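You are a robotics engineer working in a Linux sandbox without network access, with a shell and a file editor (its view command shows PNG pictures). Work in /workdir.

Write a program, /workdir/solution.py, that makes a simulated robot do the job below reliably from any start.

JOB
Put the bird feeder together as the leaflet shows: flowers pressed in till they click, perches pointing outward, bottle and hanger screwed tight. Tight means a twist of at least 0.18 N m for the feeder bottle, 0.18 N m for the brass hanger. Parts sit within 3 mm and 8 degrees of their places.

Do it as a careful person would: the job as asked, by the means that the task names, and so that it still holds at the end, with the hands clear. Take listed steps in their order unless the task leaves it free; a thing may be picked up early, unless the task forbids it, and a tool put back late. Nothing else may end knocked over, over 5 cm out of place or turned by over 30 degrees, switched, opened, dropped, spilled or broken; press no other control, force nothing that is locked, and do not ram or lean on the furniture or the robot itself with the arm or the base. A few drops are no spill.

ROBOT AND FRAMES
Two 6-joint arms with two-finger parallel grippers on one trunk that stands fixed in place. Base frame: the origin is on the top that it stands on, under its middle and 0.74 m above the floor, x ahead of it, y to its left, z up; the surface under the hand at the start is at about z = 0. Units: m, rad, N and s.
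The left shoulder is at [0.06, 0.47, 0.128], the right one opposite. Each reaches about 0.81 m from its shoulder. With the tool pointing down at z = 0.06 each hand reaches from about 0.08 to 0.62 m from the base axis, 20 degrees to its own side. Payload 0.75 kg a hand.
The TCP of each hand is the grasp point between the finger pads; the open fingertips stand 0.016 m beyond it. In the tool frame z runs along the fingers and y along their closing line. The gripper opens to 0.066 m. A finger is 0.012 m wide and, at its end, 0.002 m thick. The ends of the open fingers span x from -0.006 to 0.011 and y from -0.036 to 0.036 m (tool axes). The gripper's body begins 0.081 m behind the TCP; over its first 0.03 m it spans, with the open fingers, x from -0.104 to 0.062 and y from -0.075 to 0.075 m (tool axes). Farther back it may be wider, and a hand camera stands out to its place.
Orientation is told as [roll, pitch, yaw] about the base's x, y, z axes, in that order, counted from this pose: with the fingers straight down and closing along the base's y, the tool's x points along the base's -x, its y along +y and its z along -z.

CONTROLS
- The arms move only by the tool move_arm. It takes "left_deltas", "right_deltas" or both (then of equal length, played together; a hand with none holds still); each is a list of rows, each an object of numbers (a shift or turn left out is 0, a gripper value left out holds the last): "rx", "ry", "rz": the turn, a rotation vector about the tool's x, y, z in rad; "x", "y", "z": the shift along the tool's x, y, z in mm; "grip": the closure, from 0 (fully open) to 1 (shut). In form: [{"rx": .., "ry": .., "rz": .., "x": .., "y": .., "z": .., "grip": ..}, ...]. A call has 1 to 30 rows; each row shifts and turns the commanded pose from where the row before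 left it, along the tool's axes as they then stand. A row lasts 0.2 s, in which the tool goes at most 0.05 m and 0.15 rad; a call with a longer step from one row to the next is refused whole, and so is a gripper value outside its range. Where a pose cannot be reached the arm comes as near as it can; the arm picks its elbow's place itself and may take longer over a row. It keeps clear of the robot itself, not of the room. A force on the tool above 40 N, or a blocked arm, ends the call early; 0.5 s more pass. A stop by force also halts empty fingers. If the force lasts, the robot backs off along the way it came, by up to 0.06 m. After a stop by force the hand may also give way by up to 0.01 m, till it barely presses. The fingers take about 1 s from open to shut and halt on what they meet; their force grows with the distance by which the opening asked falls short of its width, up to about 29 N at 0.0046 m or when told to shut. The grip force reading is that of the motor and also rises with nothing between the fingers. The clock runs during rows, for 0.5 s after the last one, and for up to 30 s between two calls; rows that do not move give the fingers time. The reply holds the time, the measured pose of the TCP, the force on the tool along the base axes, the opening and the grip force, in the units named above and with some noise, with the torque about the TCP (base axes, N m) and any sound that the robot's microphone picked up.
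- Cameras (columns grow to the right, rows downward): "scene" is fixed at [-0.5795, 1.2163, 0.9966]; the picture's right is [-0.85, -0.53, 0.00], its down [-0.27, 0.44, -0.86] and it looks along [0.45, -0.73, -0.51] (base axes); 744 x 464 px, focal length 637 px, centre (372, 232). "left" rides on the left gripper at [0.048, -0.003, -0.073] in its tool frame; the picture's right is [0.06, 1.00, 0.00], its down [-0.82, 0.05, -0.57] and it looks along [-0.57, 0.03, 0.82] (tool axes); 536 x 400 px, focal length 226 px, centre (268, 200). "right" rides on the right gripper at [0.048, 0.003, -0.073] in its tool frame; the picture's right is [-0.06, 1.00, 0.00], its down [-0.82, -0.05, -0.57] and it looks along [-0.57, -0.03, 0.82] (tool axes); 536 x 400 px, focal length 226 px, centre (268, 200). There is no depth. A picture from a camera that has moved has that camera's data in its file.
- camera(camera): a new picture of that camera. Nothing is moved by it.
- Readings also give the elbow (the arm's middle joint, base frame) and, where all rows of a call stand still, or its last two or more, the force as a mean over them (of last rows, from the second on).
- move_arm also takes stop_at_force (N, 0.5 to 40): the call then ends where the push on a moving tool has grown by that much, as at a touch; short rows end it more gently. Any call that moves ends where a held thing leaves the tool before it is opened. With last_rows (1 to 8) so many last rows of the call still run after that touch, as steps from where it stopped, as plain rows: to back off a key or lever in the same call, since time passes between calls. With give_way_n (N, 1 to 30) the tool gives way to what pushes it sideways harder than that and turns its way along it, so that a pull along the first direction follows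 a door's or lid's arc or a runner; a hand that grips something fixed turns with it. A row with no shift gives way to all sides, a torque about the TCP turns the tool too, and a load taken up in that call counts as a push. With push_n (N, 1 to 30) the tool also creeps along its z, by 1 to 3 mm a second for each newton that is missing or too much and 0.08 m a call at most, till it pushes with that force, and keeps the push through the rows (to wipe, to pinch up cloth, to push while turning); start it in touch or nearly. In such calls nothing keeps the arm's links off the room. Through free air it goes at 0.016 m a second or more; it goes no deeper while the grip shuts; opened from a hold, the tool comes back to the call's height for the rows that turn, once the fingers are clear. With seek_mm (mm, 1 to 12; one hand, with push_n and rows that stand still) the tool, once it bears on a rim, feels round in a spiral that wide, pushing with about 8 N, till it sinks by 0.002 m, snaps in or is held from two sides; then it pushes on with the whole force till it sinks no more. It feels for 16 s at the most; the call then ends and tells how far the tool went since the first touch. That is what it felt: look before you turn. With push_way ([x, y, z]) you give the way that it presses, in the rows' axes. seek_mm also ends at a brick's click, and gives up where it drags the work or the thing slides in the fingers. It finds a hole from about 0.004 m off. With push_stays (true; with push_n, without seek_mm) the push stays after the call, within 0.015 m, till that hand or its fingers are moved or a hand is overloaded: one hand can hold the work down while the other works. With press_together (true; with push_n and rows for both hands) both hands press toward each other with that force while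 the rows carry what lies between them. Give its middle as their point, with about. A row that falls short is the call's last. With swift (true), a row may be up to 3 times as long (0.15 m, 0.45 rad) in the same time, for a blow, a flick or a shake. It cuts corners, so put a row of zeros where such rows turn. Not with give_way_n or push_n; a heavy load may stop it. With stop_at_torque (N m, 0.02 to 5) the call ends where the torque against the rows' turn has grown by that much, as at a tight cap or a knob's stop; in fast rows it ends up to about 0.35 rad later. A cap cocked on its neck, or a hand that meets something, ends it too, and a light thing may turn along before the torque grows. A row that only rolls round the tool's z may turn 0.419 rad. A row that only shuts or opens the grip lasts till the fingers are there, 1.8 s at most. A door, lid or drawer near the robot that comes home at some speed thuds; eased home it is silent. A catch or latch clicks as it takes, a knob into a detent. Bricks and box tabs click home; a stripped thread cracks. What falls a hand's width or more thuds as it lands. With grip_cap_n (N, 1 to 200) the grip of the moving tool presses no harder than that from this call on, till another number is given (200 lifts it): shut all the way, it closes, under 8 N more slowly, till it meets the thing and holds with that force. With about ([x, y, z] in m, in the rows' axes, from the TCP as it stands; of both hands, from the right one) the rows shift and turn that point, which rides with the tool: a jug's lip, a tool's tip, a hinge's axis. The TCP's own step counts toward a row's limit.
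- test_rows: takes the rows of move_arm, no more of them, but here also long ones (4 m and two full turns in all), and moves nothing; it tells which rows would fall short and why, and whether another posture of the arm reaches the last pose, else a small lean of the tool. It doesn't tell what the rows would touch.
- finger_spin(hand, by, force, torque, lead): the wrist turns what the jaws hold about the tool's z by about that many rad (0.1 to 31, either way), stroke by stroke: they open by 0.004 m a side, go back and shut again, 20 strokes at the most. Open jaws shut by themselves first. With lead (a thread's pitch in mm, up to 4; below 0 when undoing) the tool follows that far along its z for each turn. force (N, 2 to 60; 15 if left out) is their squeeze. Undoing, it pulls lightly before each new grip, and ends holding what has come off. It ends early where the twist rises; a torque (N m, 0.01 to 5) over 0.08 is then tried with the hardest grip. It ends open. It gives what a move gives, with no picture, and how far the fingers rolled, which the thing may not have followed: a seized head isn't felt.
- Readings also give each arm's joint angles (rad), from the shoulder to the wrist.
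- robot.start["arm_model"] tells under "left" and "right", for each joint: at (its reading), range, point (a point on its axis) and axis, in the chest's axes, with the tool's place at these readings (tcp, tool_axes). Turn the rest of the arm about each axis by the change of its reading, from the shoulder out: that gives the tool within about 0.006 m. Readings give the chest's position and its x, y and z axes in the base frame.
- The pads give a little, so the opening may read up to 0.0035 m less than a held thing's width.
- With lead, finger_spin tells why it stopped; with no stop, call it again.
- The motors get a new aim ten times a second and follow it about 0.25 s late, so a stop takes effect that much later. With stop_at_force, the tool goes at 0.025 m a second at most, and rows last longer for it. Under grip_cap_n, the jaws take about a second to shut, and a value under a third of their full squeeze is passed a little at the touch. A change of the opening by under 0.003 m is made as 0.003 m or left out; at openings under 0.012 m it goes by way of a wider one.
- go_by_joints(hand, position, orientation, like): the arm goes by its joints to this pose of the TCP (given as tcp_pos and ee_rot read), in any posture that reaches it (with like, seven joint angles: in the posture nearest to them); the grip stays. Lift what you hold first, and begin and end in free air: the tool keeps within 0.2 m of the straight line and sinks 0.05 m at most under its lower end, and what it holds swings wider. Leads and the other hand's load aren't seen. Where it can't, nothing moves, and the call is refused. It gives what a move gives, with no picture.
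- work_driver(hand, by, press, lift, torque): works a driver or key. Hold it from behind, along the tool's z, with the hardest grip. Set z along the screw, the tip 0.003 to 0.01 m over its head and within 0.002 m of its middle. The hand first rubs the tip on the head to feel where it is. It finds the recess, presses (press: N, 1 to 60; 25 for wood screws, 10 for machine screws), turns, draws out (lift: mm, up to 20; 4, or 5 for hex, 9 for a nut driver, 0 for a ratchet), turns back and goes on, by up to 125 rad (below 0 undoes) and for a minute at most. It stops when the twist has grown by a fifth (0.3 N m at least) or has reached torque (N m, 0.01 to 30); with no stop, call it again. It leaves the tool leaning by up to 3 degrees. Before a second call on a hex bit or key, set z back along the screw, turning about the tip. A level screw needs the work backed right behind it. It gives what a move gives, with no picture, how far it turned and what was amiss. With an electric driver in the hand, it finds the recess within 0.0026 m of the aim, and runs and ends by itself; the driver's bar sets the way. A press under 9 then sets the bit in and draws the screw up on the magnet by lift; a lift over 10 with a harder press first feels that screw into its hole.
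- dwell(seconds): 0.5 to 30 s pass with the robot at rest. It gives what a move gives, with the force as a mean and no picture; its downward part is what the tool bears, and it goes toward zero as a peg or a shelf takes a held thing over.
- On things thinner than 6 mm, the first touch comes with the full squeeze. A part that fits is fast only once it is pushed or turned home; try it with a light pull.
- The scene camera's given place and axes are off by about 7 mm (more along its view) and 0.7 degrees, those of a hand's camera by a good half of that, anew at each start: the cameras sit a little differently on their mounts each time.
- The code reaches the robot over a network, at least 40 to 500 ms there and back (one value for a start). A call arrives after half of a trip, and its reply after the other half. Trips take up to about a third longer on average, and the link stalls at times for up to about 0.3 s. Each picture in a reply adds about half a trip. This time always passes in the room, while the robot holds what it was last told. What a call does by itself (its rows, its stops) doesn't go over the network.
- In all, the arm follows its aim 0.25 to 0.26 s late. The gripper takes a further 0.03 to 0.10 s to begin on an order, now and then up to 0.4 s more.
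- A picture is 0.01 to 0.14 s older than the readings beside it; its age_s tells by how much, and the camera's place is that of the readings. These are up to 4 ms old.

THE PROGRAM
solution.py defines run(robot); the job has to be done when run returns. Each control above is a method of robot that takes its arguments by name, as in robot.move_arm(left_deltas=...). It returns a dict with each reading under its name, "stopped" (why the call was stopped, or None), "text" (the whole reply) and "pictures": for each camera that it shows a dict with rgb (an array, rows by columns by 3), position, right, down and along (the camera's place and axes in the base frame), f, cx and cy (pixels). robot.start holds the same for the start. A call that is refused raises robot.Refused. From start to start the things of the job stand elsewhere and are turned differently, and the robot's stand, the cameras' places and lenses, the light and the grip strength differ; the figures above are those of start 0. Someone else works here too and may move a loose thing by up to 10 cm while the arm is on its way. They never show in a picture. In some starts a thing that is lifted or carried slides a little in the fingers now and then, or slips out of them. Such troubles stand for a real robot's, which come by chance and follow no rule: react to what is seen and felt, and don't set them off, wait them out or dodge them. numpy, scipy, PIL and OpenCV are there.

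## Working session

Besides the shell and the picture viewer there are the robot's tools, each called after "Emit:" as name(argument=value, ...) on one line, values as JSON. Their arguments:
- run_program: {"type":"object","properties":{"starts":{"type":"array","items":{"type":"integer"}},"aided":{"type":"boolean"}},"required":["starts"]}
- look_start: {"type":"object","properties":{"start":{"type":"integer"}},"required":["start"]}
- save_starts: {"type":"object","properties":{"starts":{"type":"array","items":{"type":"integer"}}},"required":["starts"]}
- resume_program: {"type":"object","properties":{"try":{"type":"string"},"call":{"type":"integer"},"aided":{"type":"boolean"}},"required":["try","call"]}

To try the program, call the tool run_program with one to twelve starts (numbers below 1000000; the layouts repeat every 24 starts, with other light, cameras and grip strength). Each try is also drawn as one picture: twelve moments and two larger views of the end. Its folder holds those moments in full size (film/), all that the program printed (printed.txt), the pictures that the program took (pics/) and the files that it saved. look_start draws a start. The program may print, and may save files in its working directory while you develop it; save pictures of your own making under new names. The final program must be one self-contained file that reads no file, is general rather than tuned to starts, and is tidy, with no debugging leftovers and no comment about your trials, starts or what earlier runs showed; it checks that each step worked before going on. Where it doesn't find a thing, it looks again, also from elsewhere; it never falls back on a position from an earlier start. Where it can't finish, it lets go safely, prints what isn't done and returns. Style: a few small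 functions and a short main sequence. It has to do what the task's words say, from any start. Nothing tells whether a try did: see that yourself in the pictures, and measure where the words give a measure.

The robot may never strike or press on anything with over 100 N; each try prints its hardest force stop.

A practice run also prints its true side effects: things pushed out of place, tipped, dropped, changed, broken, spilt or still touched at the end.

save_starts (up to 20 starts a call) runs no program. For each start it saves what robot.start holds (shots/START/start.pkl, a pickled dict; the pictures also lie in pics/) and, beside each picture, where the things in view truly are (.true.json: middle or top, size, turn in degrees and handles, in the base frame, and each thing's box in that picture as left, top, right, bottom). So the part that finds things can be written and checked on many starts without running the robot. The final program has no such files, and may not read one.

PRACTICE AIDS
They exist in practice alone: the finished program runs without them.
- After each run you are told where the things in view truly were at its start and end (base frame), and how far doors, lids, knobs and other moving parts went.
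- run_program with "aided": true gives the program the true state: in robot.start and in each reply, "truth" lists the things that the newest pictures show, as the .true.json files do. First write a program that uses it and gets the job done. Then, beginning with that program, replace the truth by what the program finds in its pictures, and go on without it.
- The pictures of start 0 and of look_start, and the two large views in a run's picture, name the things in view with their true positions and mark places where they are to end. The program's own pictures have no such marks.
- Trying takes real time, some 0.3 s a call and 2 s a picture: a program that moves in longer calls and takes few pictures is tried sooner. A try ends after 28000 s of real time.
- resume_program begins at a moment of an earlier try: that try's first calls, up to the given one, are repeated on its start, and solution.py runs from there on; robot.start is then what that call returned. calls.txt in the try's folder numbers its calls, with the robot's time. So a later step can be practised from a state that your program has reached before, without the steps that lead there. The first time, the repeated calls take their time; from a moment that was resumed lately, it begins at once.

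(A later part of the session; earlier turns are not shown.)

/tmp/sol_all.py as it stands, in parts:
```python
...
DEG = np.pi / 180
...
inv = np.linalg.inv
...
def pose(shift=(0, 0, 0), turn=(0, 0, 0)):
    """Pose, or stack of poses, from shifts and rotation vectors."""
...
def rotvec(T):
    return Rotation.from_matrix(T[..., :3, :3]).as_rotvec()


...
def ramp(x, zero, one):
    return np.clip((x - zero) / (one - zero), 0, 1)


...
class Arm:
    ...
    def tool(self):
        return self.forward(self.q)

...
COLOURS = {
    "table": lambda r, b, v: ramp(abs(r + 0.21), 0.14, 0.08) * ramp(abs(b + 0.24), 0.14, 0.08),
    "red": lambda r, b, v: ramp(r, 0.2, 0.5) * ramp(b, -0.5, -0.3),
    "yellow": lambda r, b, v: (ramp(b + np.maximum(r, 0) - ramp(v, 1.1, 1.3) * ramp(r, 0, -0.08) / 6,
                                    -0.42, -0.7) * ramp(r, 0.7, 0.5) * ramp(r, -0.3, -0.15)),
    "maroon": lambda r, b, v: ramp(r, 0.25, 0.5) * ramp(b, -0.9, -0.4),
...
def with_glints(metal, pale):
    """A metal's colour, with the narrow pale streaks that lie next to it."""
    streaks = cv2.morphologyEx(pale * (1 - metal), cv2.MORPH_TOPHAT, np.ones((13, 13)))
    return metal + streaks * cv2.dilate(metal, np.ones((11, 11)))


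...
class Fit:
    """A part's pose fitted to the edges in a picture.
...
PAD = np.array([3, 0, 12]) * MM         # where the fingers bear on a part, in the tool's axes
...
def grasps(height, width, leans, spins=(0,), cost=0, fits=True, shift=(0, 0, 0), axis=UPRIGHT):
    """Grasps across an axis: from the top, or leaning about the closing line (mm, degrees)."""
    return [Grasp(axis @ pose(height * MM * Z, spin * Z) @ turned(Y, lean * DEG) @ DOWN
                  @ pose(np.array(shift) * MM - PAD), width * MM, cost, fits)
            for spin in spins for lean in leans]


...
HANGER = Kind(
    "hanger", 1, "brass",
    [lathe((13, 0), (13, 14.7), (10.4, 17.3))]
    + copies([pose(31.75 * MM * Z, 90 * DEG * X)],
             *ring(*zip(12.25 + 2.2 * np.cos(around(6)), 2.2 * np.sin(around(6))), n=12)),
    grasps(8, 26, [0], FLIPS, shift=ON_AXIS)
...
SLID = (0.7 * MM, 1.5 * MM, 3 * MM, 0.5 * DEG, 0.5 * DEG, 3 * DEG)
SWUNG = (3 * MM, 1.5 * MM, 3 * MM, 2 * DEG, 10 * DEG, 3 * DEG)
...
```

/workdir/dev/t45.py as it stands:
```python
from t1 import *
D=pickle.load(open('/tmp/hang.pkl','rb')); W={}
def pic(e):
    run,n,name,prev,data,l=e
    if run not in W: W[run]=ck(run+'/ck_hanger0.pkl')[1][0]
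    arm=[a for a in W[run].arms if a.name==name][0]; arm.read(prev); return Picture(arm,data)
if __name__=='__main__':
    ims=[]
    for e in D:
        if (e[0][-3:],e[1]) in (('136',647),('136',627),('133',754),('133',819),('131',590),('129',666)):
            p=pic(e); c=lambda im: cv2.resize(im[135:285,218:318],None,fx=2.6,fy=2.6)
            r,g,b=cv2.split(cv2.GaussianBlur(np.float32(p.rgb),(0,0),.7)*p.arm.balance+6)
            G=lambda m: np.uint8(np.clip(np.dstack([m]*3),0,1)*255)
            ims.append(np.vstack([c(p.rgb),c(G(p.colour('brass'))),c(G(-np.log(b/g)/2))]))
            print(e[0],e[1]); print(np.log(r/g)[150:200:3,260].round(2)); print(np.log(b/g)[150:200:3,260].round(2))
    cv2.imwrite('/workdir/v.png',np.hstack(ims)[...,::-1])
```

```bash
cd /workdir; cat src/e_world.py; cat src/f_look.py
```

```text
# ---------------------------------------------------------------- what is on the table

ON_TABLE = (4 * MM, 4 * MM, 1.5 * MM, 2 * DEG, 2 * DEG, 8 * DEG)
STANDING = (6 * MM, 6 * MM, 1 * MM, 0.5 * DEG, 0.5 * DEG, 8 * DEG)
ANYWHERE = (10 * MM, 10 * MM, 10 * MM, 5 * DEG, 5 * DEG, 8 * DEG)
PEG = 12.5 * MM                         # a perch may hang this far over a board's edge
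SITE_RADIUS = 0.125                     # the room that the finished feeder needs
POST = lathe((40, 0), (40, 600))
FEET = pose([(0.06, 0.47, 0), (0.06, -0.47, 0)])
ROBOT = [lathe((55, 0), (55, 45))] + copies(
    FEET, lathe((108, 0), (108, 22)), lathe((70, 0), (70, 170)), box((-210, 0), (-75, 75), (0, 75)))
GUARDED = copies(       # the arms refuse to come any nearer to their own feet
    FEET, lathe((90, 0), (90, 170)), box((-210, 0), (-110, 110), (0, 150)))
WRIST = [box((-22, 22), (-77, 77), (-108, -60)), box((-38, 63), (-22, 22), (-110, -72)),
         apply(pose((-0.097, 0, -0.089), 25 * DEG * Y), box((0, 60), (-27, 27), (-33, 0))),
         lathe((42, -240), (42, -100), n=8)]


def blade_edges(opening_mm):
    blades = [finger(side, opening_mm * MM)[0] for side in (1, -1)]
    return np.reshape([np.linspace(blade[:4], blade[4:], 14) for blade in blades], (-1, 3))


@functools.lru_cache(None)
def hand_points(opening_mm):
    """Points on the hand's surface in the tool's axes."""
    (blade, root), (blade2, root2) = (finger(side, opening_mm * MM) for side in (1, -1))
    tips = skin([blade, blade2], 4 * MM)
    return np.vstack([blade_edges(opening_mm), tips[tips[:, 2] > 0.008],
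                      skin([blade, blade2, root, root2], 13 * MM), skin(WRIST, 22 * MM)])


class Relief:
    """The height of everything on the table, on a millimetre grid, widened by a margin."""
    CORNER = np.array([-0.25, -0.85])

    def __init__(self, pieces, margin_mm):
        heights = np.zeros((1700, 1200), np.float32)
        for piece in sorted(pieces, key=lambda piece: piece[:, 2].max()):
            cells = np.round((piece[:, :2] - self.CORNER) / MM).astype(np.int32)
            cv2.fillConvexPoly(heights, cv2.convexHull(cells), float(piece[:, 2].max()))
        size = (2 * margin_mm + 1,) * 2
        self.heights = cv2.dilate(heights, cv2.getStructuringElement(cv2.MORPH_ELLIPSE, size))

    def cells(self, points):
        cells = ((points[..., :2] - self.CORNER) / MM + 0.5).astype(int)
        return cells[..., 1].clip(0, 1699), cells[..., 0].clip(0, 1199)

    def under(self, points):
        return self.heights[self.cells(points)]

    def room(self, points):
        """Level distances of points from the nearest thing."""
        free = (self.heights == 0).astype(np.uint8)
        return cv2.distanceTransform(free, cv2.DIST_L2, 5)[self.cells(points)] * MM

    def clearance(self, points):
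        return (points[..., 2] - self.under(points)).min(-1)

    def arm_clearance(self, arm, q, points):
        """How far the forearm and some points that ride with the tool stay above things.

        The farther a point is from the fingertips, the more headroom it is given.
        """
        elbow, wrist, tool = (arm.base @ T for T in chain(q))
        forearm = np.linspace(elbow[..., :3, 3], wrist[..., :3, 3], 9, axis=-2)[..., 3:, :]
        forearm = np.concatenate([forearm + 0.03 * (side - Z) for side in (X, -X, Y, -Y)], -2)
        riding = apply(tool, points) - np.outer(0.06 * np.maximum(0.01 - points[:, 2], 0), Z)
        return np.minimum(self.clearance(riding), self.clearance(forearm))


class Part:
    """A part's pose, with the support of the edges that gave it (0: a mere guess)."""

    def __init__(self, kind, T, support=0):
        self.kind, self.T, self.support = kind, T, support
        self.votes = 0      # how much the colours in all pictures speak for it

    @property
    def place(self):
        return apply(self.T, self.kind.centre)

    @property
    def body(self):
        return self.kind.pieces, self.T


def colour_within(picture, kind, T):
    """How well each pixel where a part should show has the part's colour."""
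    return picture.colour(kind.colour)[picture.silhouette(kind.pieces, T) > picture.hidden]


def merit(fit, kind):
    """How strongly colour and edges speak for a fit; 0 if they do not."""
    colour = colour_within(fit.picture, kind, fit.T)
    if fit.quality < kind.clarity or not len(colour) or colour.mean() < 1 - 0.7 * fit.quality:
        return 0
    return max((colour - 0.4).sum() * fit.quality, 0)


def slide_onto(picture, kind, T, votes):
    """Shift a pose level with the table to where its silhouette collects the most votes."""
    mask = picture.silhouette(kind.pieces, T)
    x, y, w, h = cv2.boundingRect(mask)
    if min(w, h) < 3:
        return 0, T
    slack = int(0.5 * max(w, h))
    window = cv2.getRectSubPix(votes, (w + 2 * slack, h + 2 * slack),
                               (x + (w - 1) / 2, y + (h - 1) / 2))
    scores = cv2.matchTemplate(window, mask[y:y + h, x:x + w].astype(np.float32), cv2.TM_CCORR)
    _, score, _, best = cv2.minMaxLoc(scores)
    centre = apply(T, kind.centre)
    pixel = picture.project(centre)[0] + best - slack
    return score, pose(picture.on_level(pixel, centre[2]) - centre) @ T


def recognise(picture, kind, place, floor=0, spread=ON_TABLE, likely=None):
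    """The best fit of a part that lies near a place; a likely pose is given a head start."""
    votes = (2 * picture.colour(kind.colour) - 1) * (picture.hidden == 0)
    guesses = []
    for rest in kind.rests:
        poses = raised(kind.grounded(kind.headings(rest, 48 if kind is DISH else 24), place), floor)
        slid = [slide_onto(picture, kind, T, votes) for T in poses]
        slid.sort(key=lambda guess: -guess[0])
        opposite = [guess for guess in slid[2:] if norm(rotvec(inv(slid[0][1]) @ guess[1])) > 2.5]
        guesses += slid[:2] + opposite[:1]
    guesses = [T for score, T in sorted(guesses, key=lambda guess: -guess[0])[:6] if score > 0]
    if likely is not None and norm(apply(likely, kind.centre) - place) < kind.radius:
        guesses.append(likely)
    fits = []
    for T in guesses:
        size = kind.radius * picture.f / picture.project(kind.centre, T)[1]
        fit = Fit(picture, kind, T, spread, max(size / 4, 5))
        fit.merit = merit(fit, kind) * (1.12 if T is likely else 1)
        fits += [fit] if fit.merit else []
    return max(fits, key=lambda fit: fit.merit, default=None)


def blobs(picture, kind):
    """Places on the table where a patch of a part's colour and rough size shows."""
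    mask = ((picture.colour(kind.colour) > 0.5) > picture.hidden).astype(np.uint8)
    mask = cv2.morphologyEx(mask, cv2.MORPH_CLOSE, np.ones((3, 3)))
    n, labels, stats, middles = cv2.connectedComponentsWithStats(mask)
    for label in range(1, n):
        place = picture.on_level(middles[label], 0.015)
        scale = picture.project(place)[1] / picture.f / kind.radius
        if (0.2 < stats[label, cv2.CC_STAT_AREA] * scale ** 2 < 9
                and 0 < place[0] < 0.75 and abs(place[1]) < 0.68):
            brightness = np.median(picture.colour("brightness")[labels == label])
            if kind.brightness[0] < brightness < kind.brightness[1]:
                yield place


def dish_guesses(picture):
    """Rough poses at which the dish covers much red and little table, whatever is on it."""
    votes = (picture.colour("red") - picture.colour("table")) * (picture.hidden == 0)
    for place in blobs(picture, DISH):
        for _ in range(2):
            poses = DISH.grounded(DISH.headings(UPRIGHT, 48), place)
            T = max((slide_onto(picture, DISH, T, votes) for T in poses), key=lambda guess: guess[0])[1]
            place = T[:3, 3]
        yield T


def find_holders(pictures):
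    """The wooden boards, from a map of the table pieced together from pictures."""
    x, y = np.meshgrid(np.arange(0, 0.65, 0.003), np.arange(-0.65, 0.65, 0.003))
    points = np.dstack([x, y, np.full(x.shape, 0.017)])
    votes = np.zeros(x.shape)
    for picture in pictures:
        pixels = picture.project(points)[0]
        votes += (sample(picture.colour("wood"), pixels) - 0.4) * (sample(picture.hidden, pixels) == 0)
    wood = cv2.morphologyEx((votes > 0).astype(np.uint8), cv2.MORPH_CLOSE, np.ones((5, 5)))
    n, labels = cv2.connectedComponents(cv2.morphologyEx(wood, cv2.MORPH_OPEN, np.ones((11, 11))))
    for label in range(1, n):
        frame = cv2.minAreaRect(points[labels == label][:, :2].astype(np.float32))
        if 0.07 < min(frame[1]) and max(frame[1]) < 0.25:
            yield np.array([(x, y, z) for x, y in cv2.boxPoints(frame) for z in (0, 0.018)])


def find_leaflet(pictures):
    """The leaflet, which leans back from its lower edge, as a row of boxes."""
    x, y, yaw = np.mgrid[0.35:0.8:0.01, -0.4:0.4:0.02, -0.5:0.51:0.07].reshape(3, -1)
    poses = pose(np.c_[x, y, 0 * x], np.outer(yaw, Z))
    across = np.linspace(-0.2, 0.2, 7)
    sheet = [(0.45 * up, side, 0.89 * up) for up in (0.008, 0.025, 0.06) for side in across]
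    beside = [(-gap, side, 0) for gap in (0.008, 0.025) for side in across]
    beside += [(0.45 * up, side, 0.89 * up) for up in (0.008, 0.025, 0.06) for side in (-0.225, 0.225)]
    signs = np.r_[np.ones(len(sheet)), -np.ones(len(beside))]
    votes = np.zeros(len(poses))
    for picture in pictures:
        paper = (picture.colour("white") - picture.colour("table") + 1) * (picture.hidden == 0)
        paper = paper + picture.hidden - 1
        votes += sample(paper, picture.project(np.array(sheet + beside), poses)[0]) @ signs
    steps = [box((x - 15, 215), (-225, 225), (0, min(2 * x + 30, 280))) for x in range(0, 140, 15)]
    return copies([poses[votes.argmax()]], *steps)


class World:
    """The two arms and all that is known of the table."""

    def __init__(self, robot):
        self.robot = robot
        self.arms = [Arm(robot, "left"), Arm(robot, "right")]
        self.arms[0].other, self.arms[1].other = self.arms[::-1]
        self.holders, self.leaflet = [], []
        self.dish = None
        self.site = None    # where the feeder is to be built
        self.loose = []     # parts on the table or in a hand
        self.fitted = []    # (kind, pose on the dish) of the parts that are in their places
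        self.slack = None   # the kind of a fitted part that is not screwed tight yet
        self.setbacks = 0   # in the present step; each one makes the hands look from elsewhere
        self.attempt = []   # the tool pose at which the present try grips or sets down, if any
        self.mishaps = []   # such poses of the tries that failed, which plans then avoid

    def feeder(self):
        """The parts that are on the dish."""
        return [Part(kind, self.dish.T @ T) for kind, T in self.fitted]

    def relief(self, margin_mm, *leave_out, post=True):
        parts = list(self.loose)
        if self.dish and self.dish not in leave_out:
            parts += [self.dish] + self.feeder()
        pieces = ROBOT + GUARDED + [POST] * post + self.holders + self.leaflet
        for part in parts:
            if part not in leave_out:
                pieces += copies([part.T], *part.kind.pieces)
        return Relief(pieces, margin_mm)

    def lacks(self, kind):
        """How many parts of a kind the feeder still lacks."""
        return kind.count - [fitted for fitted, _ in self.fitted].count(kind)

    def see_dish(self, picture):
        """Fit the dish and what is on it where it is thought to be, or else wherever it shows."""
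        def refined(T):
            level = pose(T[:3, 3] * (1, 1, 0), np.arctan2(T[1, 0], T[0, 0]) * Z)
            reach = 24 if picture.eye[2, 3] < 0.16 else 12
            return Fit(picture, DISH, level, STANDING, reach, riders=self.fitted)

        picture = picture.without([part.body for part in self.loose])
        turns = [0] if self.lacks(BOTTLE) else np.arange(-30, 46, 15) * DEG   # screwing may turn it
        fits = [refined(self.dish.T @ turned(Z, turn)) for turn in turns if self.dish]
        if not self.dish:
            fits = [recognise(picture, DISH, place, spread=ANYWHERE) for place in blobs(picture, DISH)]
        elif all(fit.quality < 0.35 for fit in fits):
            fits += [refined(T @ quarter) for T in dish_guesses(picture) for quarter in turned(Z, around(4))]
        fits = [fit for fit in fits if fit and fit.quality > 0.3 and fit.support > 60]
        return max(fits, key=lambda fit: fit.support, default=None)

    def track(self, picture, part):
        """Check a loose part against a picture: True if seen, False if gone, None if unclear."""
        kind = part.kind
        pixels, depth = picture.project(kind.skin, part.T)
        if depth.min() < 0.02 or picture.shows(pixels).mean() < 0.45:
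            return None
        fit = Fit(picture, kind, part.T, ON_TABLE, max(0.007 * picture.f / depth.mean(), 5))
        if merit(fit, kind):
            if fit.support > 0.7 * part.support:
                part.T, part.support = fit.T, fit.support
            return True
        least = 0.45 if depth.mean() < 0.3 else 0.2     # small things fade with distance
        return False if colour_within(picture, kind, part.T).mean() < least else None

    def search(self, picture, kind, likely):
        """Fits of the parts of a kind that show in a picture and are not known yet."""
        known = self.loose + self.feeder() + ([self.dish] if kind is BOTTLE else [])
        if kind in (FLOWER, HANGER):    # these may lie inside the seal
            known = [part for part in known if part.kind is not SEAL]
        fixed = ROBOT + [POST] + self.leaflet
        picture = picture.without([part.body for part in known] + [(fixed, UPRIGHT)])
        relief = Relief(self.holders + copies([self.dish.T], DISH.pieces[0]), 5)
        robot = Relief(ROBOT, 3)
        for place in blobs(picture, kind):
            top = float(relief.under(place))
            floors = {0, top, max(top - PEG, 0) if kind is PERCH else 0}
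            for _ in range(kind.count):
                fits = [recognise(picture, kind, place, floor, likely=likely) for floor in floors]
                fits = [fit for fit in fits
                        if fit and fit.support > 15 and not robot.under(apply(fit.T, kind.centre))]
                if not fits:
                    break
                yield from fits
                picture = picture.without([(kind.pieces, max(fits, key=lambda fit: fit.merit).T)])

    def update(self, pictures, sought=None):
        """Bring the loose parts up to date with some pictures; gives the newly found ones."""
        held = [arm.held.part for arm in self.arms if arm.held]
        for picture in pictures:
            self.loose = [part for part in self.loose
                          if part in held or self.track(picture, part) is not False]
        known = list(self.loose)
        for kind in filter(self.lacks, LOOSE):
            # From above, these two look much the same when reversed, so a known pose is preferred.
            likely = sought.T if sought and sought.kind is kind and kind in (PERCH, BOTTLE) else None
            fits = [fit for picture in pictures for fit in self.search(picture, kind, likely)]
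            found = [Part(kind, fit.T, fit.support) for fit in fits]
            parts = [part for part in self.loose if part.kind is kind]
            for picture, part in itertools.product(pictures, parts + found):
                colour = colour_within(picture, kind, part.T)
                part.votes += (colour - 0.4).sum() / (len(colour) + 200)
            for new, _ in sorted(zip(found, fits), key=lambda both: -both[0].votes ** 3 * both[1].merit):
                rivals = [part for part in parts + found if norm(part.place - new.place) < kind.radius]
                if not any(part in parts or 0.65 * part.votes > abs(new.votes) for part in rivals):
                    parts.append(new)
            parts.sort(key=lambda part: (part not in held, -part.votes))
            self.loose = [part for part in self.loose if part.kind is not kind]
            self.loose += parts[:self.lacks(kind)]
        return [part for part in self.loose if part not in known]

    def renew(self, pictures, part):
        """Forget a loose part and find it afresh in some pictures; None if it does not show."""
        self.loose = [other for other in self.loose if other is not part]
        found = [new for new in self.update(pictures, part) if new.kind is part.kind]
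        return min(found, key=lambda new: norm(new.place - part.place), default=None)


# ---------------------------------------------------------------- moving about and looking

SWEEP_SHIFTS = (0, 0.04, -0.04, 0.02)


def riding_points(arm):
    """Points on the hand and on what it holds, in the tool's axes."""
    points = hand_points(round(arm.opening / MM))
    if arm.held:
        points = np.vstack([points, apply(arm.held.T, arm.held.part.kind.skin)])
    return points


def route(arm, relief, goal):
    """Joint path to a pose: up, across as low as is clear, and down."""
    start, points, routes = arm.tool, riding_points(arm), []
    for level in min(start[2, 3], goal[2, 3]) + np.arange(0, 0.4, 0.02):
        legs = []
        for T in (start, goal):
            rise = max(level - T[2, 3], 0)
            lifts = np.linspace(0, rise, int(rise / 0.025 + 1.99))
            stretch = STRETCH - np.minimum(0.3 * lifts, 0.013)  # a straight arm feels false forces
            q = arm.inverse(pose(np.outer(lifts, Z)) @ T, stretch)[0]
            legs.append(q.clip(LOWEST + arm.offset - 0.03, HIGHEST + arm.offset + 0.03))
        n = int(np.abs(legs[1][-1] - legs[0][-1]).max() / 0.03) + 2
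        across = np.linspace(legs[0][-1], legs[1][-1], n)
        clearance = relief.arm_clearance(arm, across, points).min()
        pace = 3 if arm.held else 4
        routes.append((min(clearance, 0.02), -level,
                       np.vstack([legs[0][1:], across[pace:-1:pace], legs[1][::-1]])))
        if clearance > 0.02:
            break
    return max(routes, key=lambda route: route[:2])[2]


def travel(world, arm, goal):
    """Take a hand to a pose in free air; an idle other hand in its way goes home first."""
    other = arm.other
    if not other.held and other.miss(other.home) > 0.05:
        go(world, other, other.home)
    go(world, arm, goal)


def go(world, arm, goal):
    relief = world.relief(10, arm.held and arm.held.part, post=False)
    for lift in (0.01, 0.03, 0.03):
        if not arm.aim_known or (arm.played > 250 and not arm.held):
            arm.jump(arm.inverse(raised(arm.tool, lift))[0])
        arm.trim *= 0.5
        path = route(arm, relief, goal)
        if arm.follow(path) and arm.miss(arm.forward(path[-1])) < 0.02:
            return
        arm.aim_known = False
    raise Setback(f"the {arm.name} arm is blocked on its way")


def viewpoints(world, arm, point, distance, headroom):
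    """Free tool poses from which a point shows ahead of the fingers, with their joint angles."""
    leans = pose(turn=[(0, 0, 0)] + [(lean * np.cos(a), lean * np.sin(a), 0)
                                     for lean in (15 * DEG, 30 * DEG, 45 * DEG) for a in around(8)])
    turns = (leans[:, None] @ turned(Z, around(16)) @ DOWN).reshape(-1, 4, 4)
    sight = np.array([-np.sin(16 * DEG), 0, np.cos(16 * DEG)])
    poses = pose(point) @ turns @ pose(-arm.mount[:3, 3] - distance * sight)
    q, room = arm.inverse(poses)
    slant = np.arccos(np.clip(-turns[:, 2, :3] @ sight, -1, 1))
    free = (room > 0.1) & (slant < 45 * DEG) & (np.abs(q[:, 3]) < 1.3)
    free[free] = world.relief(20).arm_clearance(arm, q[free], hand_points(66)) > headroom
    return poses[free], q[free], slant[free]


def look_at(world, point, distance, nth=0, slant=0):
    """A picture of a point, from the best place or from the nth of some other good ones."""
    choices = []
    for farther in (0, 0.05, 0.12):
        for arm in [arm for arm in world.arms if not arm.held]:
            for T, q, angle in zip(*viewpoints(world, arm, point, distance + farther, 0.03)):
                cost = 3 * abs(angle - slant) + 0.15 * np.abs(q - arm.q).sum() + 20 * farther
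                choices.append((cost, arm, T))
    if not choices:
        raise Setback("there is no place to look from")
    choices.sort(key=lambda choice: choice[0])
    _, arm, T = choices[(11 * nth + 7 * world.setbacks) % len(choices)]
    arm.grip(WIDEST)
    travel(world, arm, T)
    return arm.picture()


def sweep(world, shift=0.0):
    """Pictures of the whole table from above."""
    pictures = []
    for arm in world.arms:
        arm.grip(WIDEST)
        side = np.sign(arm.base[1, 3]) * (0.25 + shift)
        for x, pitch in ((0.06, 0), (0.19, 0), (0.32, 0), (0.4, 8), (0.42, 24)):
            travel(world, arm, pose((x + shift, side, 0.31), -pitch * DEG * Y) @ DOWN)
            pictures.append(arm.picture())
    return pictures


def calibrate(world, pictures):
    """Find joint offsets and camera mounts that make pictures agree on the dish; gives those."""
    def assume(x):
        for arm, values in zip(world.arms, x[:24].reshape(2, 12)):
            arm.offset, arm.mount = values[:6], arm.given_mount @ pose(values[6:9], values[9:])
        world.dish.T = pose(x[24:27], x[27] * Z)

    def errors(x, sightings):
        assume(x)
        rows = []
        for arm, reading, seen, weights in sightings:
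            miss = inv(arm.forward(reading + arm.offset) @ arm.mount @ seen) @ world.dish.T
            row = weights @ np.r_[miss[:3, 3], rotvec(miss)]
            rows.append(row / (1 + row @ row / 25) ** 0.25)
        return np.concatenate(rows + [x / usual])

    usual = np.r_[([0.012, 0.008, 0.008, 0.05, 0.015, 0.07] + [0.003] * 3 + [0.005] * 3) * 2,
                  10, 10, 0.0005, 100]
    blur = np.diag([0.15 * MM] * 3 + [0.0015] * 3) ** 2
    x = np.r_[np.zeros(24), world.dish.T[:3, 3], np.arctan2(*world.dish.T[1::-1, 0])]
    for reach in (24, 12, 8):
        sightings = []
        for picture in pictures:
            fit = Fit(picture, DISH, world.dish.T, ANYWHERE, reach, world.dish.T)
            if fit.quality > 0.45 and fit.support > 80:
                doubt = 0.3 * inv(fit.information + np.eye(6)) + blur
                sightings.append((picture.arm, picture.reading, picture.view @ fit.T,
                                  np.linalg.cholesky(inv(doubt)).T))
        x = least_squares(errors, x, args=(sightings,), x_scale=0.01, max_nfev=15).x
        assume(x)
        for picture in pictures:
            picture.place()
    fits = [Fit(picture, DISH, world.dish.T, ANYWHERE, 8, world.dish.T) for picture in pictures]
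    return [fit.picture for fit in fits
            if fit.quality > 0.45 and norm((fit.T - world.dish.T)[:3, 3]) < 4 * MM]


def dish_views(world, arm, n):
    """Pictures of the dish from postures that differ as much as they can."""
    poses, q, _ = map(np.concatenate, zip(*[
        viewpoints(world, arm, world.dish.place, distance, 0.08) for distance in (0.2, 0.25, 0.3)]))
    chosen = [np.argmin(norm(q - np.median(q, axis=0), axis=1))]
    while len(chosen) < n:
        chosen.append(norm((q[:, None] - q[chosen]) * (2, 1, 1, 1, 1.5, 0.5), axis=2).min(1).argmax())
    for i in sorted(chosen, key=lambda i: q[i, 5]):
        travel(world, arm, poses[i])
        yield arm.picture()


def survey(world):
    """Find the dish, calibrate both arms on it, and find all else."""
    world.dish = None
    pictures = sweep(world, SWEEP_SHIFTS[world.setbacks % len(SWEEP_SHIFTS)])
    fits = list(filter(None, [world.see_dish(picture) for picture in pictures]))
    if not fits:
        raise Setback("the dish is not to be seen")
    world.dish = Part(DISH, max(fits, key=lambda fit: fit.support).T)
    world.leaflet = find_leaflet(pictures)
    calibrate(world, pictures)
    views = [view for arm in world.arms for view in dish_views(world, arm, 7)]
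    if len(set(views) - set(calibrate(world, pictures + views))) > 2:
        raise Setback("the pictures do not agree on where the dish is")
    world.leaflet = find_leaflet(pictures + views)
    world.holders = list(find_holders(pictures + views))
    world.update(pictures + views)
    world.update([look_at(world, choose_site(world)[0], 0.24, nth) for nth in range(2)])
    find_missing(world)


def find_missing(world):
    """Look over the table again, from other places, if a part is not accounted for."""
    if len(world.loose) < sum(map(world.lacks, LOOSE)):
        world.update(sweep(world, SWEEP_SHIFTS[(world.setbacks + 1) % len(SWEEP_SHIFTS)]))


def find_dish(world):
    """Look for the dish where it was last seen, then from farther off, then everywhere."""
    def pictures():
        for nth, distance in enumerate((0.22, 0.3, 0.3) if world.lacks(BOTTLE) else (0.34,) * 3):
            yield look_at(world, world.dish.place, distance, nth)
        yield from sweep(world)

    for picture in pictures():
        if fit := world.see_dish(picture):
            world.dish.T = fit.T
            return picture
    raise Setback("the dish is not to be seen")


def inspect(world, part):
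    """Find a loose part anew from close by; None if it is no longer near its place."""
    slants = (40 * DEG, 0) if part.kind is PERCH else (0,)
    for nth, farther in enumerate((0, 0.12, 0)):
        place, distance = part.place, 0.13 + 1.5 * part.kind.radius + farther
        part = world.renew([look_at(world, place, distance, nth, slant) for slant in slants], part) or part
        if part in world.loose and not farther and norm(part.place - place) < 0.04:
            break
    return part if part in world.loose else None


def find(world, kind):
    """The loose part of a kind to take next, just seen from close by.

    Parts next to the dish come first, then those that lie awkwardly, while most seats are free.
    """
    for shift in SWEEP_SHIFTS:
        for _ in range(kind.count + 1):
            parts = [part for part in world.loose if part.kind is kind]
            if parts:
                part = min(parts, key=lambda part: (
                    norm(part.place - world.dish.place) > SITE_RADIUS + 0.04,
                    min(effort(world, part, part.T[None]).min(), 9) - 2 * (tilt(part.T) > 1)))
                if part := inspect(world, part):
                    return part
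        find_dish(world)
        world.update(sweep(world, shift))
    raise Trouble(f"no {kind.name} is to be found")
```

```bash
cd /workdir/dev; cat t1.py; cat > t46.py <<'EOF'
from t45 import *
import t1,sys
G=sys.modules['t1'].__dict__
old=COLOURS['brass']
def mk(lo,hi):
    return lambda r,b,v: with_glints(np.maximum(ramp(b,-0.4,-0.7)*ramp(r,-0.2,0),ramp(b,lo,hi)),ramp(r,-0.17,-0.08)*ramp(v,0.7,0.9))
T0=inv(HANGER.grasps[0].T)
rows=[]
for e in D:
    out=[]
    for name,f in (('old',old),('new',mk(-.95,-1.25))):
        COLOURS['brass']=f; p=pic(e)
        F=lambda T,s: Fit(p,HANGER,p.tool@T,s,18,p.tool@pose(PAD))
        a=F(T0,SLID); a=F(inv(p.tool)@a.T,SLID); T=inv(p.tool)@a.T
        b=F(T,SWUNG)
        ch=lambda f:(lambda c:np.r_[c[:3,3]*1000,rotvec(c)/DEG])(inv(pose(PAD))@inv(p.tool)@f.T@inv(T0)@pose(PAD))
        out.append(np.r_[a.quality,ch(a)[[0,2]],b.support/a.support,ch(b)[[0,2,4]]])
    rows.append(out); print(e[0][-3:],e[1],out[0].round(2),out[1].round(2))
R=np.array(rows); print(np.percentile(R,[5,25,50,75,95],axis=0).transpose(1,0,2).round(2))
EOF
time python t46.py
```

```text
from lib import *; from sol import *
import pickle
def ck(path, robot=None):
    u = pickle.Unpickler(open('/workdir/runs/'+path,'rb')); u.persistent_load=lambda p: robot if p[0]=='robot' else getattr(S,p[1]); return u.load()
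if __name__=='__main__':
    st,L=load('014_start0'); ims=[]
    for name,n in (('held0',152),('held2',207),('held3',232),('held4',261),('held4',268),('held5',286),('held5',291),('held6',311),('held6',316),('held7',337)):
        _,(w,arm,seat)=ck(f'014_start0/ck_{name}.pkl')
        w.fitted=w.fitted[1:]
        for i in range(n-1,0,-1):
            if L[i-1][0]!='camera': arm.read(L[i-1][2]); break
        p=Picture(arm,L[n-1][2]['pictures'][arm.name]); held=arm.held; kind=held.part.kind
        fit=Fit(p,kind,p.tool@held.T,IN_FINGERS,18,p.tool@pose(PAD)); held.part.T=fit.T
        f=Fit(p.without([q.body for q in w.loose]),DISH,w.dish.T,STANDING,24,riders=w.fitted)
        if f is None: print(n,None); continue
        m=inv(f.T@seat)@fit.T; d=inv(w.dish.T)@f.T
        print(n,round(f.quality,2),round(f.support),'dish',f.T[:3,3]*1000,rotvec(f.T)/DEG,'over',m[:3,3]*1000,rotvec(m)/DEG)
        ims.append(draw(p,[(DISH,f.T)]+[(k,f.T@T) for k,T in w.fitted],1,hidden=False))
    grid(ims[-6:],3,'/workdir/v.png')
100 646 [ 0.66 -0.21 -2.18  1.   -0.16 -2.22 -0.17] [ 0.74 -0.37 -1.99  1.   -0.47 -1.89  0.12]
100 660 [ 0.52 -0.08 -2.88  0.75 -5.34 -0.9  -7.93] [ 0.69 -0.32 -2.62  1.03 -0.16 -2.9  -0.67]
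101 659 [ 0.56 -0.12 -0.7   1.05 -0.49 -0.27 -0.13] [ 0.64 -0.43 -0.37  1.04 -0.44 -0.39 -0.51]
101 670 [ 0.6   0.17 -2.07  0.82 -4.8  -1.18 -9.54] [ 0.74 -0.35 -1.55  0.99 -0.42 -1.44  0.12]
102 625 [ 0.46  0.61  1.2   0.87 -1.9   0.09 -8.92] [ 0.51  1.48  0.25  1.21  2.31 -0.71  0.73]
102 637 [ 0.39  0.3  -0.14  1.03 -2.24 -0.89 -8.89] [ 0.56  1.49 -1.34  1.26  2.73 -2.86 -0.63]
104 630 [ 0.51 -1.01 -3.42  1.03 -0.9  -3.73 -1.41] [ 0.58 -1.31 -3.16  1.01 -1.15 -3.46 -1.18]
104 642 [ 0.38 -0.34 -5.26  1.17  1.41 -6.65 -6.75] [ 0.51 -1.12 -4.49  1.13 -0.74 -4.42 -5.47]
105 613 [ 0.49  0.36 -1.27  0.86 -3.72 -0.73 -8.91] [ 0.57  1.   -1.86  1.08  1.48 -2.45 -0.6 ]
105 625 [ 0.55  0.31 -1.86  0.91 -4.33 -0.49 -6.62] [ 0.73  1.18 -2.71  1.02  1.4  -3.06 -0.58]
106 605 [ 0.68  0.58 -2.34  0.99  0.64 -2.36  0.51] [ 0.78  0.47 -2.22  1.    0.46 -2.17  0.32]
106 615 [ 0.62  0.26 -2.8   0.84 -3.87 -2.11 -8.07] [ 0.76  0.81 -3.35  1.02  1.06 -3.77 -0.66]
107 588 [ 0.55  1.02  2.2   0.9  -3.34  6.06 -0.07] [0.58 1.23 1.98 1.24 2.81 0.35 0.76]
107 599 [ 0.5   0.8   0.96  1.02 -0.44  2.29  1.23] [ 0.67  2.17 -0.36  1.05  2.59 -0.87  0.64]
t96 666 [ 0.49  0.83 -1.98  0.92  0.57 -1.74  0.7 ] [ 0.56  1.13 -2.28  1.01  1.28 -2.48 -0.14]
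t96 682 [ 0.47  0.44 -2.2   1.   -2.98 -0.4  -1.86] [ 0.6   1.28 -2.94  1.02  1.9  -4.03 -2.03]
t97 640 [  0.23   0.21   0.19   1.07  -2.37  -0.7  -10.14] [ 0.25  0.22  0.17  1.47  1.17 -0.65  0.12]
t97 649 [ 0.29  0.75  0.52  1.51  1.33 -1.01 -0.36] [ 0.29  0.75  0.52  1.51  1.33 -1.01 -0.36]
t97 678 [ 0.52  0.89 -0.65  1.03  1.08 -0.91  0.39] [ 0.61  1.07 -0.88  1.02  1.04 -0.87  0.42]
t97 691 [  0.44   0.67  -1.28   1.11  -1.87  -3.03 -11.75] [ 0.54  1.47 -2.02  1.01  2.05 -3.21 -1.7 ]
t98 760 [ 0.31  0.76 -0.62  1.18 -4.18  4.79  6.81] [ 0.3   0.57 -0.32  1.14 -4.09  4.76  6.28]
t98 773 [ 0.39  1.33 -2.13  1.44 -0.79 -3.36 -8.16] [ 0.57  2.23 -3.05  1.1   2.6  -3.65 -1.4 ]
t99 630 [ 0.63 -0.03 -0.06  1.02 -0.07 -0.04 -0.03] [ 0.7  -0.03 -0.11  0.99 -0.16  0.06  0.11]
t99 645 [ 0.61 -0.3  -0.69  0.77 -4.7   0.43 -8.73] [ 0.77 -0.26 -0.66  1.02 -0.   -1.17 -1.17]
108 674 [ 0.34 -0.09 -0.95  0.92 -4.88  1.76 -4.05] [ 0.43  0.84 -1.89  0.99  1.18 -2.37 -1.46]
108 684 [ 0.12 -0.3   0.7   1.27 -0.41 -0.22 -2.76] [ 0.12 -0.28  0.65  1.27 -0.14 -0.63 -1.91]
108 688 [ 0.16 -0.51  1.1   1.11 -0.75  0.12  1.09] [ 0.16 -0.51  1.1   1.11 -0.75  0.12  1.09]
108 711 [ 0.54  0.11 -1.8   0.88 -4.02 -0.02 -4.93] [ 0.61 -0.14 -1.55  0.99  0.04 -1.89 -0.81]
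108 727 [ 0.49 -0.03 -2.03  0.96 -2.25 -1.12 -2.92] [ 0.63 -0.19 -1.84  1.    0.   -2.12 -1.59]
109 703 [ 0.61 -0.05 -2.61  0.73 -3.46 -0.67 -3.7 ] [ 0.64 -0.62 -2.08  1.03 -1.36 -1.17  0.22]
109 716 [  0.17  -0.08  -5.84   1.44  -5.56  -5.67 -13.41] [ 0.24 -0.35 -5.47  1.28 -0.78 -6.88 -4.34]
110 600 [ 0.48 -0.01 -0.72  1.02 -0.01 -0.8  -0.54] [ 0.59 -0.03 -0.69  0.99  0.08 -0.88 -0.61]
110 613 [  0.56   0.04  -1.08   0.85  -3.26  -2.83 -13.43] [ 0.73  0.04 -1.08  1.    0.14 -1.24 -0.38]
111 588 [ 0.57  0.06 -0.33  1.05  1.35 -1.92 -1.85] [ 0.7  -0.15 -0.13  0.99  0.07 -0.51 -0.88]
111 599 [ 0.59  0.02 -0.98  0.83 -5.49  1.31 -6.45] [ 0.75 -0.1  -0.86  1.03  0.18 -1.37 -1.35]
112 632 [ 0.57  0.39  0.87  0.95  1.05  0.05 -0.29] [0.68 0.47 0.83 1.   0.43 0.88 0.4 ]
112 642 [  0.57   0.08  -0.15   0.89  -3.26  -1.08 -12.7 ] [ 0.72  0.69 -0.72  1.02  1.05 -1.4  -1.67]
115 654 [ 0.41  0.67  0.02  1.06  1.37 -0.78 -0.5 ] [ 0.51  0.64  0.02  1.05  0.7  -0.01 -0.08]
115 667 [ 0.39  0.29 -0.62  1.13 -0.73 -1.02 -3.54] [ 0.56  0.88 -1.26  1.04  1.42 -2.07 -2.09]
116 670 [  0.48   0.36  -1.24   0.89  -2.92  -2.97 -13.02] [ 0.43  0.2  -0.72  0.98  0.63 -1.32 -2.01]
116 684 [  0.36  -0.13  -1.29   0.95  -2.5   -3.98 -14.41] [ 0.49  0.22 -1.7   1.    0.87 -2.71 -2.69]
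117 991 [ 0.54  0.73 -0.46  1.01  1.09 -0.77  0.83] [ 0.63  0.94 -0.72  1.05  0.71 -0.25  1.26]
117 1002 [ 0.54  0.62 -1.04  0.77 -3.32  0.15 -6.75] [ 0.72  1.04 -1.53  0.98  0.95 -1.33  0.68]
118 569 [ 0.46 -0.43 -2.17  1.01 -0.7  -1.81  0.04] [ 0.53 -0.39 -2.19  1.   -0.32 -2.32 -0.81]
118 579 [ 0.45 -0.09 -3.43  0.96  0.08 -3.93 -1.41] [ 0.6  -0.44 -2.95  1.   -0.28 -3.28 -0.88]
119 672 [ 0.56 -0.08 -2.13  0.8  -6.22  0.06 -7.8 ] [ 0.65  0.17 -2.32  0.99  0.43 -2.72 -1.12]
119 682 [ 0.44 -0.21 -2.77  1.17 -0.65 -3.7  -3.93] [ 0.61  0.25 -3.13  1.06  0.79 -3.89 -2.16]
120 590 [ 0.66  0.36 -1.95  1.01  0.6  -2.28 -0.31] [ 0.75  0.43 -2.03  1.    0.67 -2.38 -0.43]
120 602 [  0.58  -0.11  -1.98   0.91  -4.78  -1.43 -10.81] [ 0.74  0.28 -2.36  1.04  0.59 -2.94 -1.33]
121 662 [ 0.62  0.74 -0.26  1.03  1.17 -0.63  0.73] [ 0.73  1.4  -0.95  1.    1.52 -1.08  0.25]
121 670 [ 0.58  0.43 -0.64  0.86 -3.25 -0.99 -9.72] [ 0.76  1.64 -1.81  1.01  1.79 -2.06 -0.19]
122 587 [ 0.64  0.51  0.07  0.98  1.28 -0.86 -0.38] [ 0.75  0.56  0.02  0.99  0.62 -0.03  0.24]
122 600 [  0.59  -0.17  -0.16   0.84  -4.11  -0.15 -10.58] [ 0.71  0.35 -0.65  1.04  0.71 -1.24 -1.27]
123 639 [ 0.51  0.81  1.84  1.02  1.4   1.18 -0.02] [0.54 1.41 1.25 1.08 1.86 0.72 0.14]
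123 653 [ 0.48  0.07  0.15  0.88 -4.26  3.43 -2.08] [ 0.56  1.33 -0.97  1.17  2.12 -2.2  -1.46]
124 618 [ 0.65  0.18 -1.54  1.02 -0.17 -0.98  0.95] [ 0.71  0.13 -1.5   1.01 -0.17 -0.96  1.04]
124 629 [ 0.53 -0.04 -2.13  0.83 -5.06  2.06 -1.34] [ 0.67  0.2  -2.35  1.01  0.03 -2.1   0.69]
125 1289 [ 0.67  0.58 -0.28  1.07  1.04 -0.87 -0.9 ] [ 0.76  0.87 -0.53  1.02  1.35 -1.22 -1.43]
125 1301 [  0.59  -0.02  -0.07   0.87  -4.55  -0.44 -11.58] [ 0.74  0.75 -0.75  1.03  1.33 -1.49 -2.19]
126 569 [ 0.45  1.06  0.3   0.99  1.51 -0.22  0.16] [ 0.53  1.21  0.13  0.99  1.43 -0.17  0.15]
126 583 [  0.43   0.23  -0.1    0.86  -3.22  -1.49 -11.09] [ 0.56  1.04 -0.89  1.09  1.56 -1.64 -1.72]
127 658 [ 0.63  0.32 -0.21  1.    1.12 -1.12 -1.29] [ 0.7   0.64 -0.49  1.05  1.14 -1.16 -1.5 ]
127 672 [ 0.59 -0.18 -0.82  0.8  -5.26  1.37 -5.7 ] [ 0.74  0.54 -1.41  1.06  1.17 -2.39 -2.26]
128 597 [ 0.55 -0.41 -3.24  1.14 -0.38 -3.94 -2.67] [ 0.68 -1.87 -2.14  1.04 -1.86 -2.32 -1.4 ]
128 607 [ 0.44 -0.28 -3.83  1.15  0.48 -5.21 -4.58] [ 0.63 -1.68 -3.03  0.97 -1.78 -2.8  -2.38]
129 626 [  0.32  -0.05  -0.49   1.34  -5.55   0.46 -10.74] [ 0.42 -0.01 -0.48  1.11  0.94 -2.6  -4.63]
129 631 [ 0.55  0.11 -0.62  1.27  0.88 -1.75 -2.38] [ 0.55  0.11 -0.62  1.27  0.88 -1.75 -2.38]
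129 652 [  0.4    0.15  -0.82   0.99  -4.92  -0.85 -11.02] [ 0.49  0.17 -0.76  0.98  0.43 -1.2  -0.98]
129 666 [  0.36  -0.21  -1.32   0.97  -4.44  -1.96 -11.72] [ 0.47  0.29 -1.82  1.07  0.97 -2.63 -2.93]
130 635 [ 0.58  0.09 -0.45  1.07 -0.46  0.31  0.65] [ 0.73 -0.48  0.14  1.05 -0.93  0.88  0.97]
130 645 [  0.57   0.07  -0.98   0.83  -3.84  -2.62 -13.84] [ 0.71 -0.28 -0.68  0.98 -0.45 -0.5  -0.14]
131 590 [ 0.36  0.23  0.27  0.87 -3.87  2.71 -2.18] [ 0.4   0.47  0.05  1.21  2.66 -2.09 -1.39]
131 605 [ 0.19  0.12 -0.75  1.41  0.65 -0.33  1.27] [ 0.2   0.16 -0.75  1.38  0.59 -0.13  0.64]
131 611 [ 0.2  -0.26 -0.24  1.53 -0.22  1.8  -8.39] [ 0.2  -0.26 -0.24  1.53 -0.22  1.8  -8.39]
131 771 [ 0.39  0.61 -0.37  1.05 -1.84 -0.43 -5.51] [ 0.5   1.09 -0.83  1.06  1.49 -1.35 -1.83]
131 783 [ 0.49 -0.13 -0.11  0.97  0.21 -0.75 -1.33] [ 0.61  1.   -1.24  1.12  1.49 -1.91 -1.93]
132 636 [  0.5    0.37  -2.42   1.01  -3.3   -3.43 -12.61] [ 0.58  0.65 -2.63  0.91  1.68 -4.13 -4.7 ]
132 655 [ 0.64  0.14 -2.57  0.91 -3.23  0.72  3.37] [ 0.82  0.89 -3.24  1.01  1.12 -3.6  -0.92]
133 697 [ 0.52  0.42 -0.4   1.06  1.95 -1.96 -0.8 ] [ 0.56  0.86 -0.73  1.21  2.07 -2.12 -0.63]
133 710 [ 0.55  0.07 -0.01  0.95 -1.29  1.37  0.12] [ 0.57  0.53 -0.44  1.15  2.18 -2.32 -2.12]
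133 727 [ 0.55  0.06  0.08  1.12  1.79 -1.83 -2.52] [ 0.57  0.24 -0.03  1.21  1.88 -1.95 -2.36]
133 742 [ 0.58  0.56 -0.79  1.07  2.72 -3.12 -1.91] [ 0.64  1.3  -1.42  1.11  2.4  -2.73 -1.42]
133 754 [ 0.44 -0.15  0.19  1.31 -3.89  4.31 -2.96] [ 0.45  0.27  1.92  1.36 -3.81  4.3  -2.82]
133 774 [0.1  0.77 2.9  1.19 1.59 1.81 1.23] [ 0.15  0.75  1.38  1.15  2.11  1.46 -3.18]
133 780 [ 0.1   0.66  1.93  1.15  1.48  0.83 -1.58] [ 0.1   0.66  1.93  1.15  1.48  0.83 -1.58]
133 801 [ 0.46  0.13  0.13  0.98  0.8  -0.62 -0.48] [ 0.46  0.44 -0.19  1.13  2.21 -2.18 -0.19]
133 819 [ 0.21 -0.13 -3.54  1.52 -5.43 -2.35 -5.66] [ 0.28  0.78 -3.84  1.58  2.58 -7.22 -3.66]
134 610 [ 0.46 -0.09 -1.75  1.06  0.01 -1.97 -0.32] [ 0.56  0.19 -2.08  1.11  0.47 -2.48 -1.4 ]
134 623 [ 0.6  -0.05 -1.83  1.02  0.24 -2.3  -0.85] [ 0.69  0.11 -1.99  1.03  0.3  -2.3  -0.91]
134 642 [ 0.49 -0.33 -2.58  0.79 -4.67 -1.24 -7.94] [ 0.63  0.03 -2.94  1.11  0.41 -3.53 -1.48]
135 573 [ 0.6  -0.31 -1.13  1.03 -0.14 -1.49 -0.95] [ 0.71 -0.81 -0.68  1.01 -0.85 -0.67 -0.42]
135 590 [ 0.63 -0.47 -1.8   0.86 -6.19  1.46 -5.17] [ 0.8  -0.82 -1.5   1.03 -0.74 -1.73 -1.24]
136 627 [ 0.32 -0.41 -0.79  1.16 -1.27 -0.3  -0.99] [ 0.36 -1.17 -0.26  1.25 -2.67  1.32  0.36]
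136 647 [  0.23  -0.15  -0.88   1.4   -5.23  -3.39 -20.05] [ 0.32 -1.38 -0.29  1.45 -1.78 -0.34 -3.57]
137 633 [0.51 0.89 1.08 1.07 1.44 0.87 1.46] [0.6  1.35 0.66 1.05 1.3  1.01 1.49]
137 646 [0.53 0.89 1.37 1.04 0.83 1.55 1.8 ] [0.62 1.27 0.94 1.03 1.2  1.1  1.36]
137 657 [ 0.5   0.66  0.26  0.92 -3.45  0.8  -8.  ] [ 0.69  1.63 -0.59  1.    1.58 -0.44  0.93]
138 627 [  0.18  -0.01  -1.31   1.37  -6.32  -2.11 -14.41] [ 0.2  -0.02 -1.67  1.58 -2.04 -1.58 -5.1 ]
138 650 [ 0.24  0.14 -1.26  1.24 -2.64 -1.5  -8.52] [ 0.26 -0.16 -0.99  1.32 -2.35  0.21 -2.83]
139 666 [ 0.41  0.35  0.28  1.18 -0.7   2.89  5.08] [ 0.44  1.02 -0.22  1.51  3.05 -1.74  1.73]
139 685 [ 0.31  0.39  0.08  1.13 -2.46  2.32 -1.12] [ 0.33  0.55  0.03  1.5   3.7  -3.36 -0.55]
140 595 [ 0.68 -0.54  0.06  1.01 -0.37 -0.2  -0.89] [ 0.78 -0.57  0.09  1.01 -0.45 -0.1  -0.75]
140 609 [ 0.6  -0.71 -0.83  0.76 -6.07  1.46 -5.98] [ 0.74 -0.75 -0.78  1.04 -0.3  -1.5  -2.33]
141 600 [ 0.64  0.56 -0.05  1.02  1.07 -0.6  -0.1 ] [ 0.71  0.86 -0.35  1.02  0.9  -0.39  0.24]
141 610 [ 0.59  0.24 -0.62  0.94 -4.52  1.02 -7.05] [ 0.77  0.81 -1.16  1.    1.05 -1.57 -0.79]
142 613 [ 0.39  0.78 -2.2   1.09 -2.73 -2.11 -6.8 ] [ 0.49  1.19 -2.46  0.96  0.89 -2.02  1.73]
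142 628 [ 0.34  0.04 -2.17  0.92 -2.24 -1.64 -4.1 ] [ 0.49  0.79 -3.09  1.06  1.52 -4.01 -3.25]
143 630 [ 0.42  0.35 -2.56  1.13 -4.23 -2.83 -7.96] [ 0.56  0.47 -2.62  1.01  0.31 -2.66  2.32]
143 642 [ 0.44 -0.37 -0.89  1.12  0.   -1.6  -1.75] [ 0.5  -0.31 -0.94  1.11  0.06 -1.68 -1.89]
143 655 [ 0.35 -0.31 -4.57  1.04  0.66 -5.72 -1.8 ] [ 0.48 -0.33 -4.52  1.04  0.13 -5.24 -1.52]
[[[  0.18  -0.42  -3.43   0.79  -5.52  -3.94 -13.23]
  [  0.39  -0.12  -1.98   0.91  -3.89  -1.96  -8.05]
  [  0.5    0.11  -0.79   1.01  -1.56  -0.82  -2.59]
  [  0.58   0.44  -0.07   1.11   0.55   0.15  -0.33]
  [  0.65   0.86   1.15   1.41   1.46   2.54   1.25]]

 [[  0.2   -0.98  -3.2    0.98  -1.83  -4.02  -4.03]
  [  0.49  -0.16  -2.07   1.    -0.15  -2.48  -1.88]
  [  0.6    0.43  -0.92   1.04   0.75  -1.66  -0.89]
  [  0.71   0.88  -0.3    1.13   1.48  -0.63   0.12]
  [  0.76   1.47   1.03   1.49   2.6    1.06   1.31]]]
real	0m17.728s
user	0m17.416s
sys	0m0.488s
```

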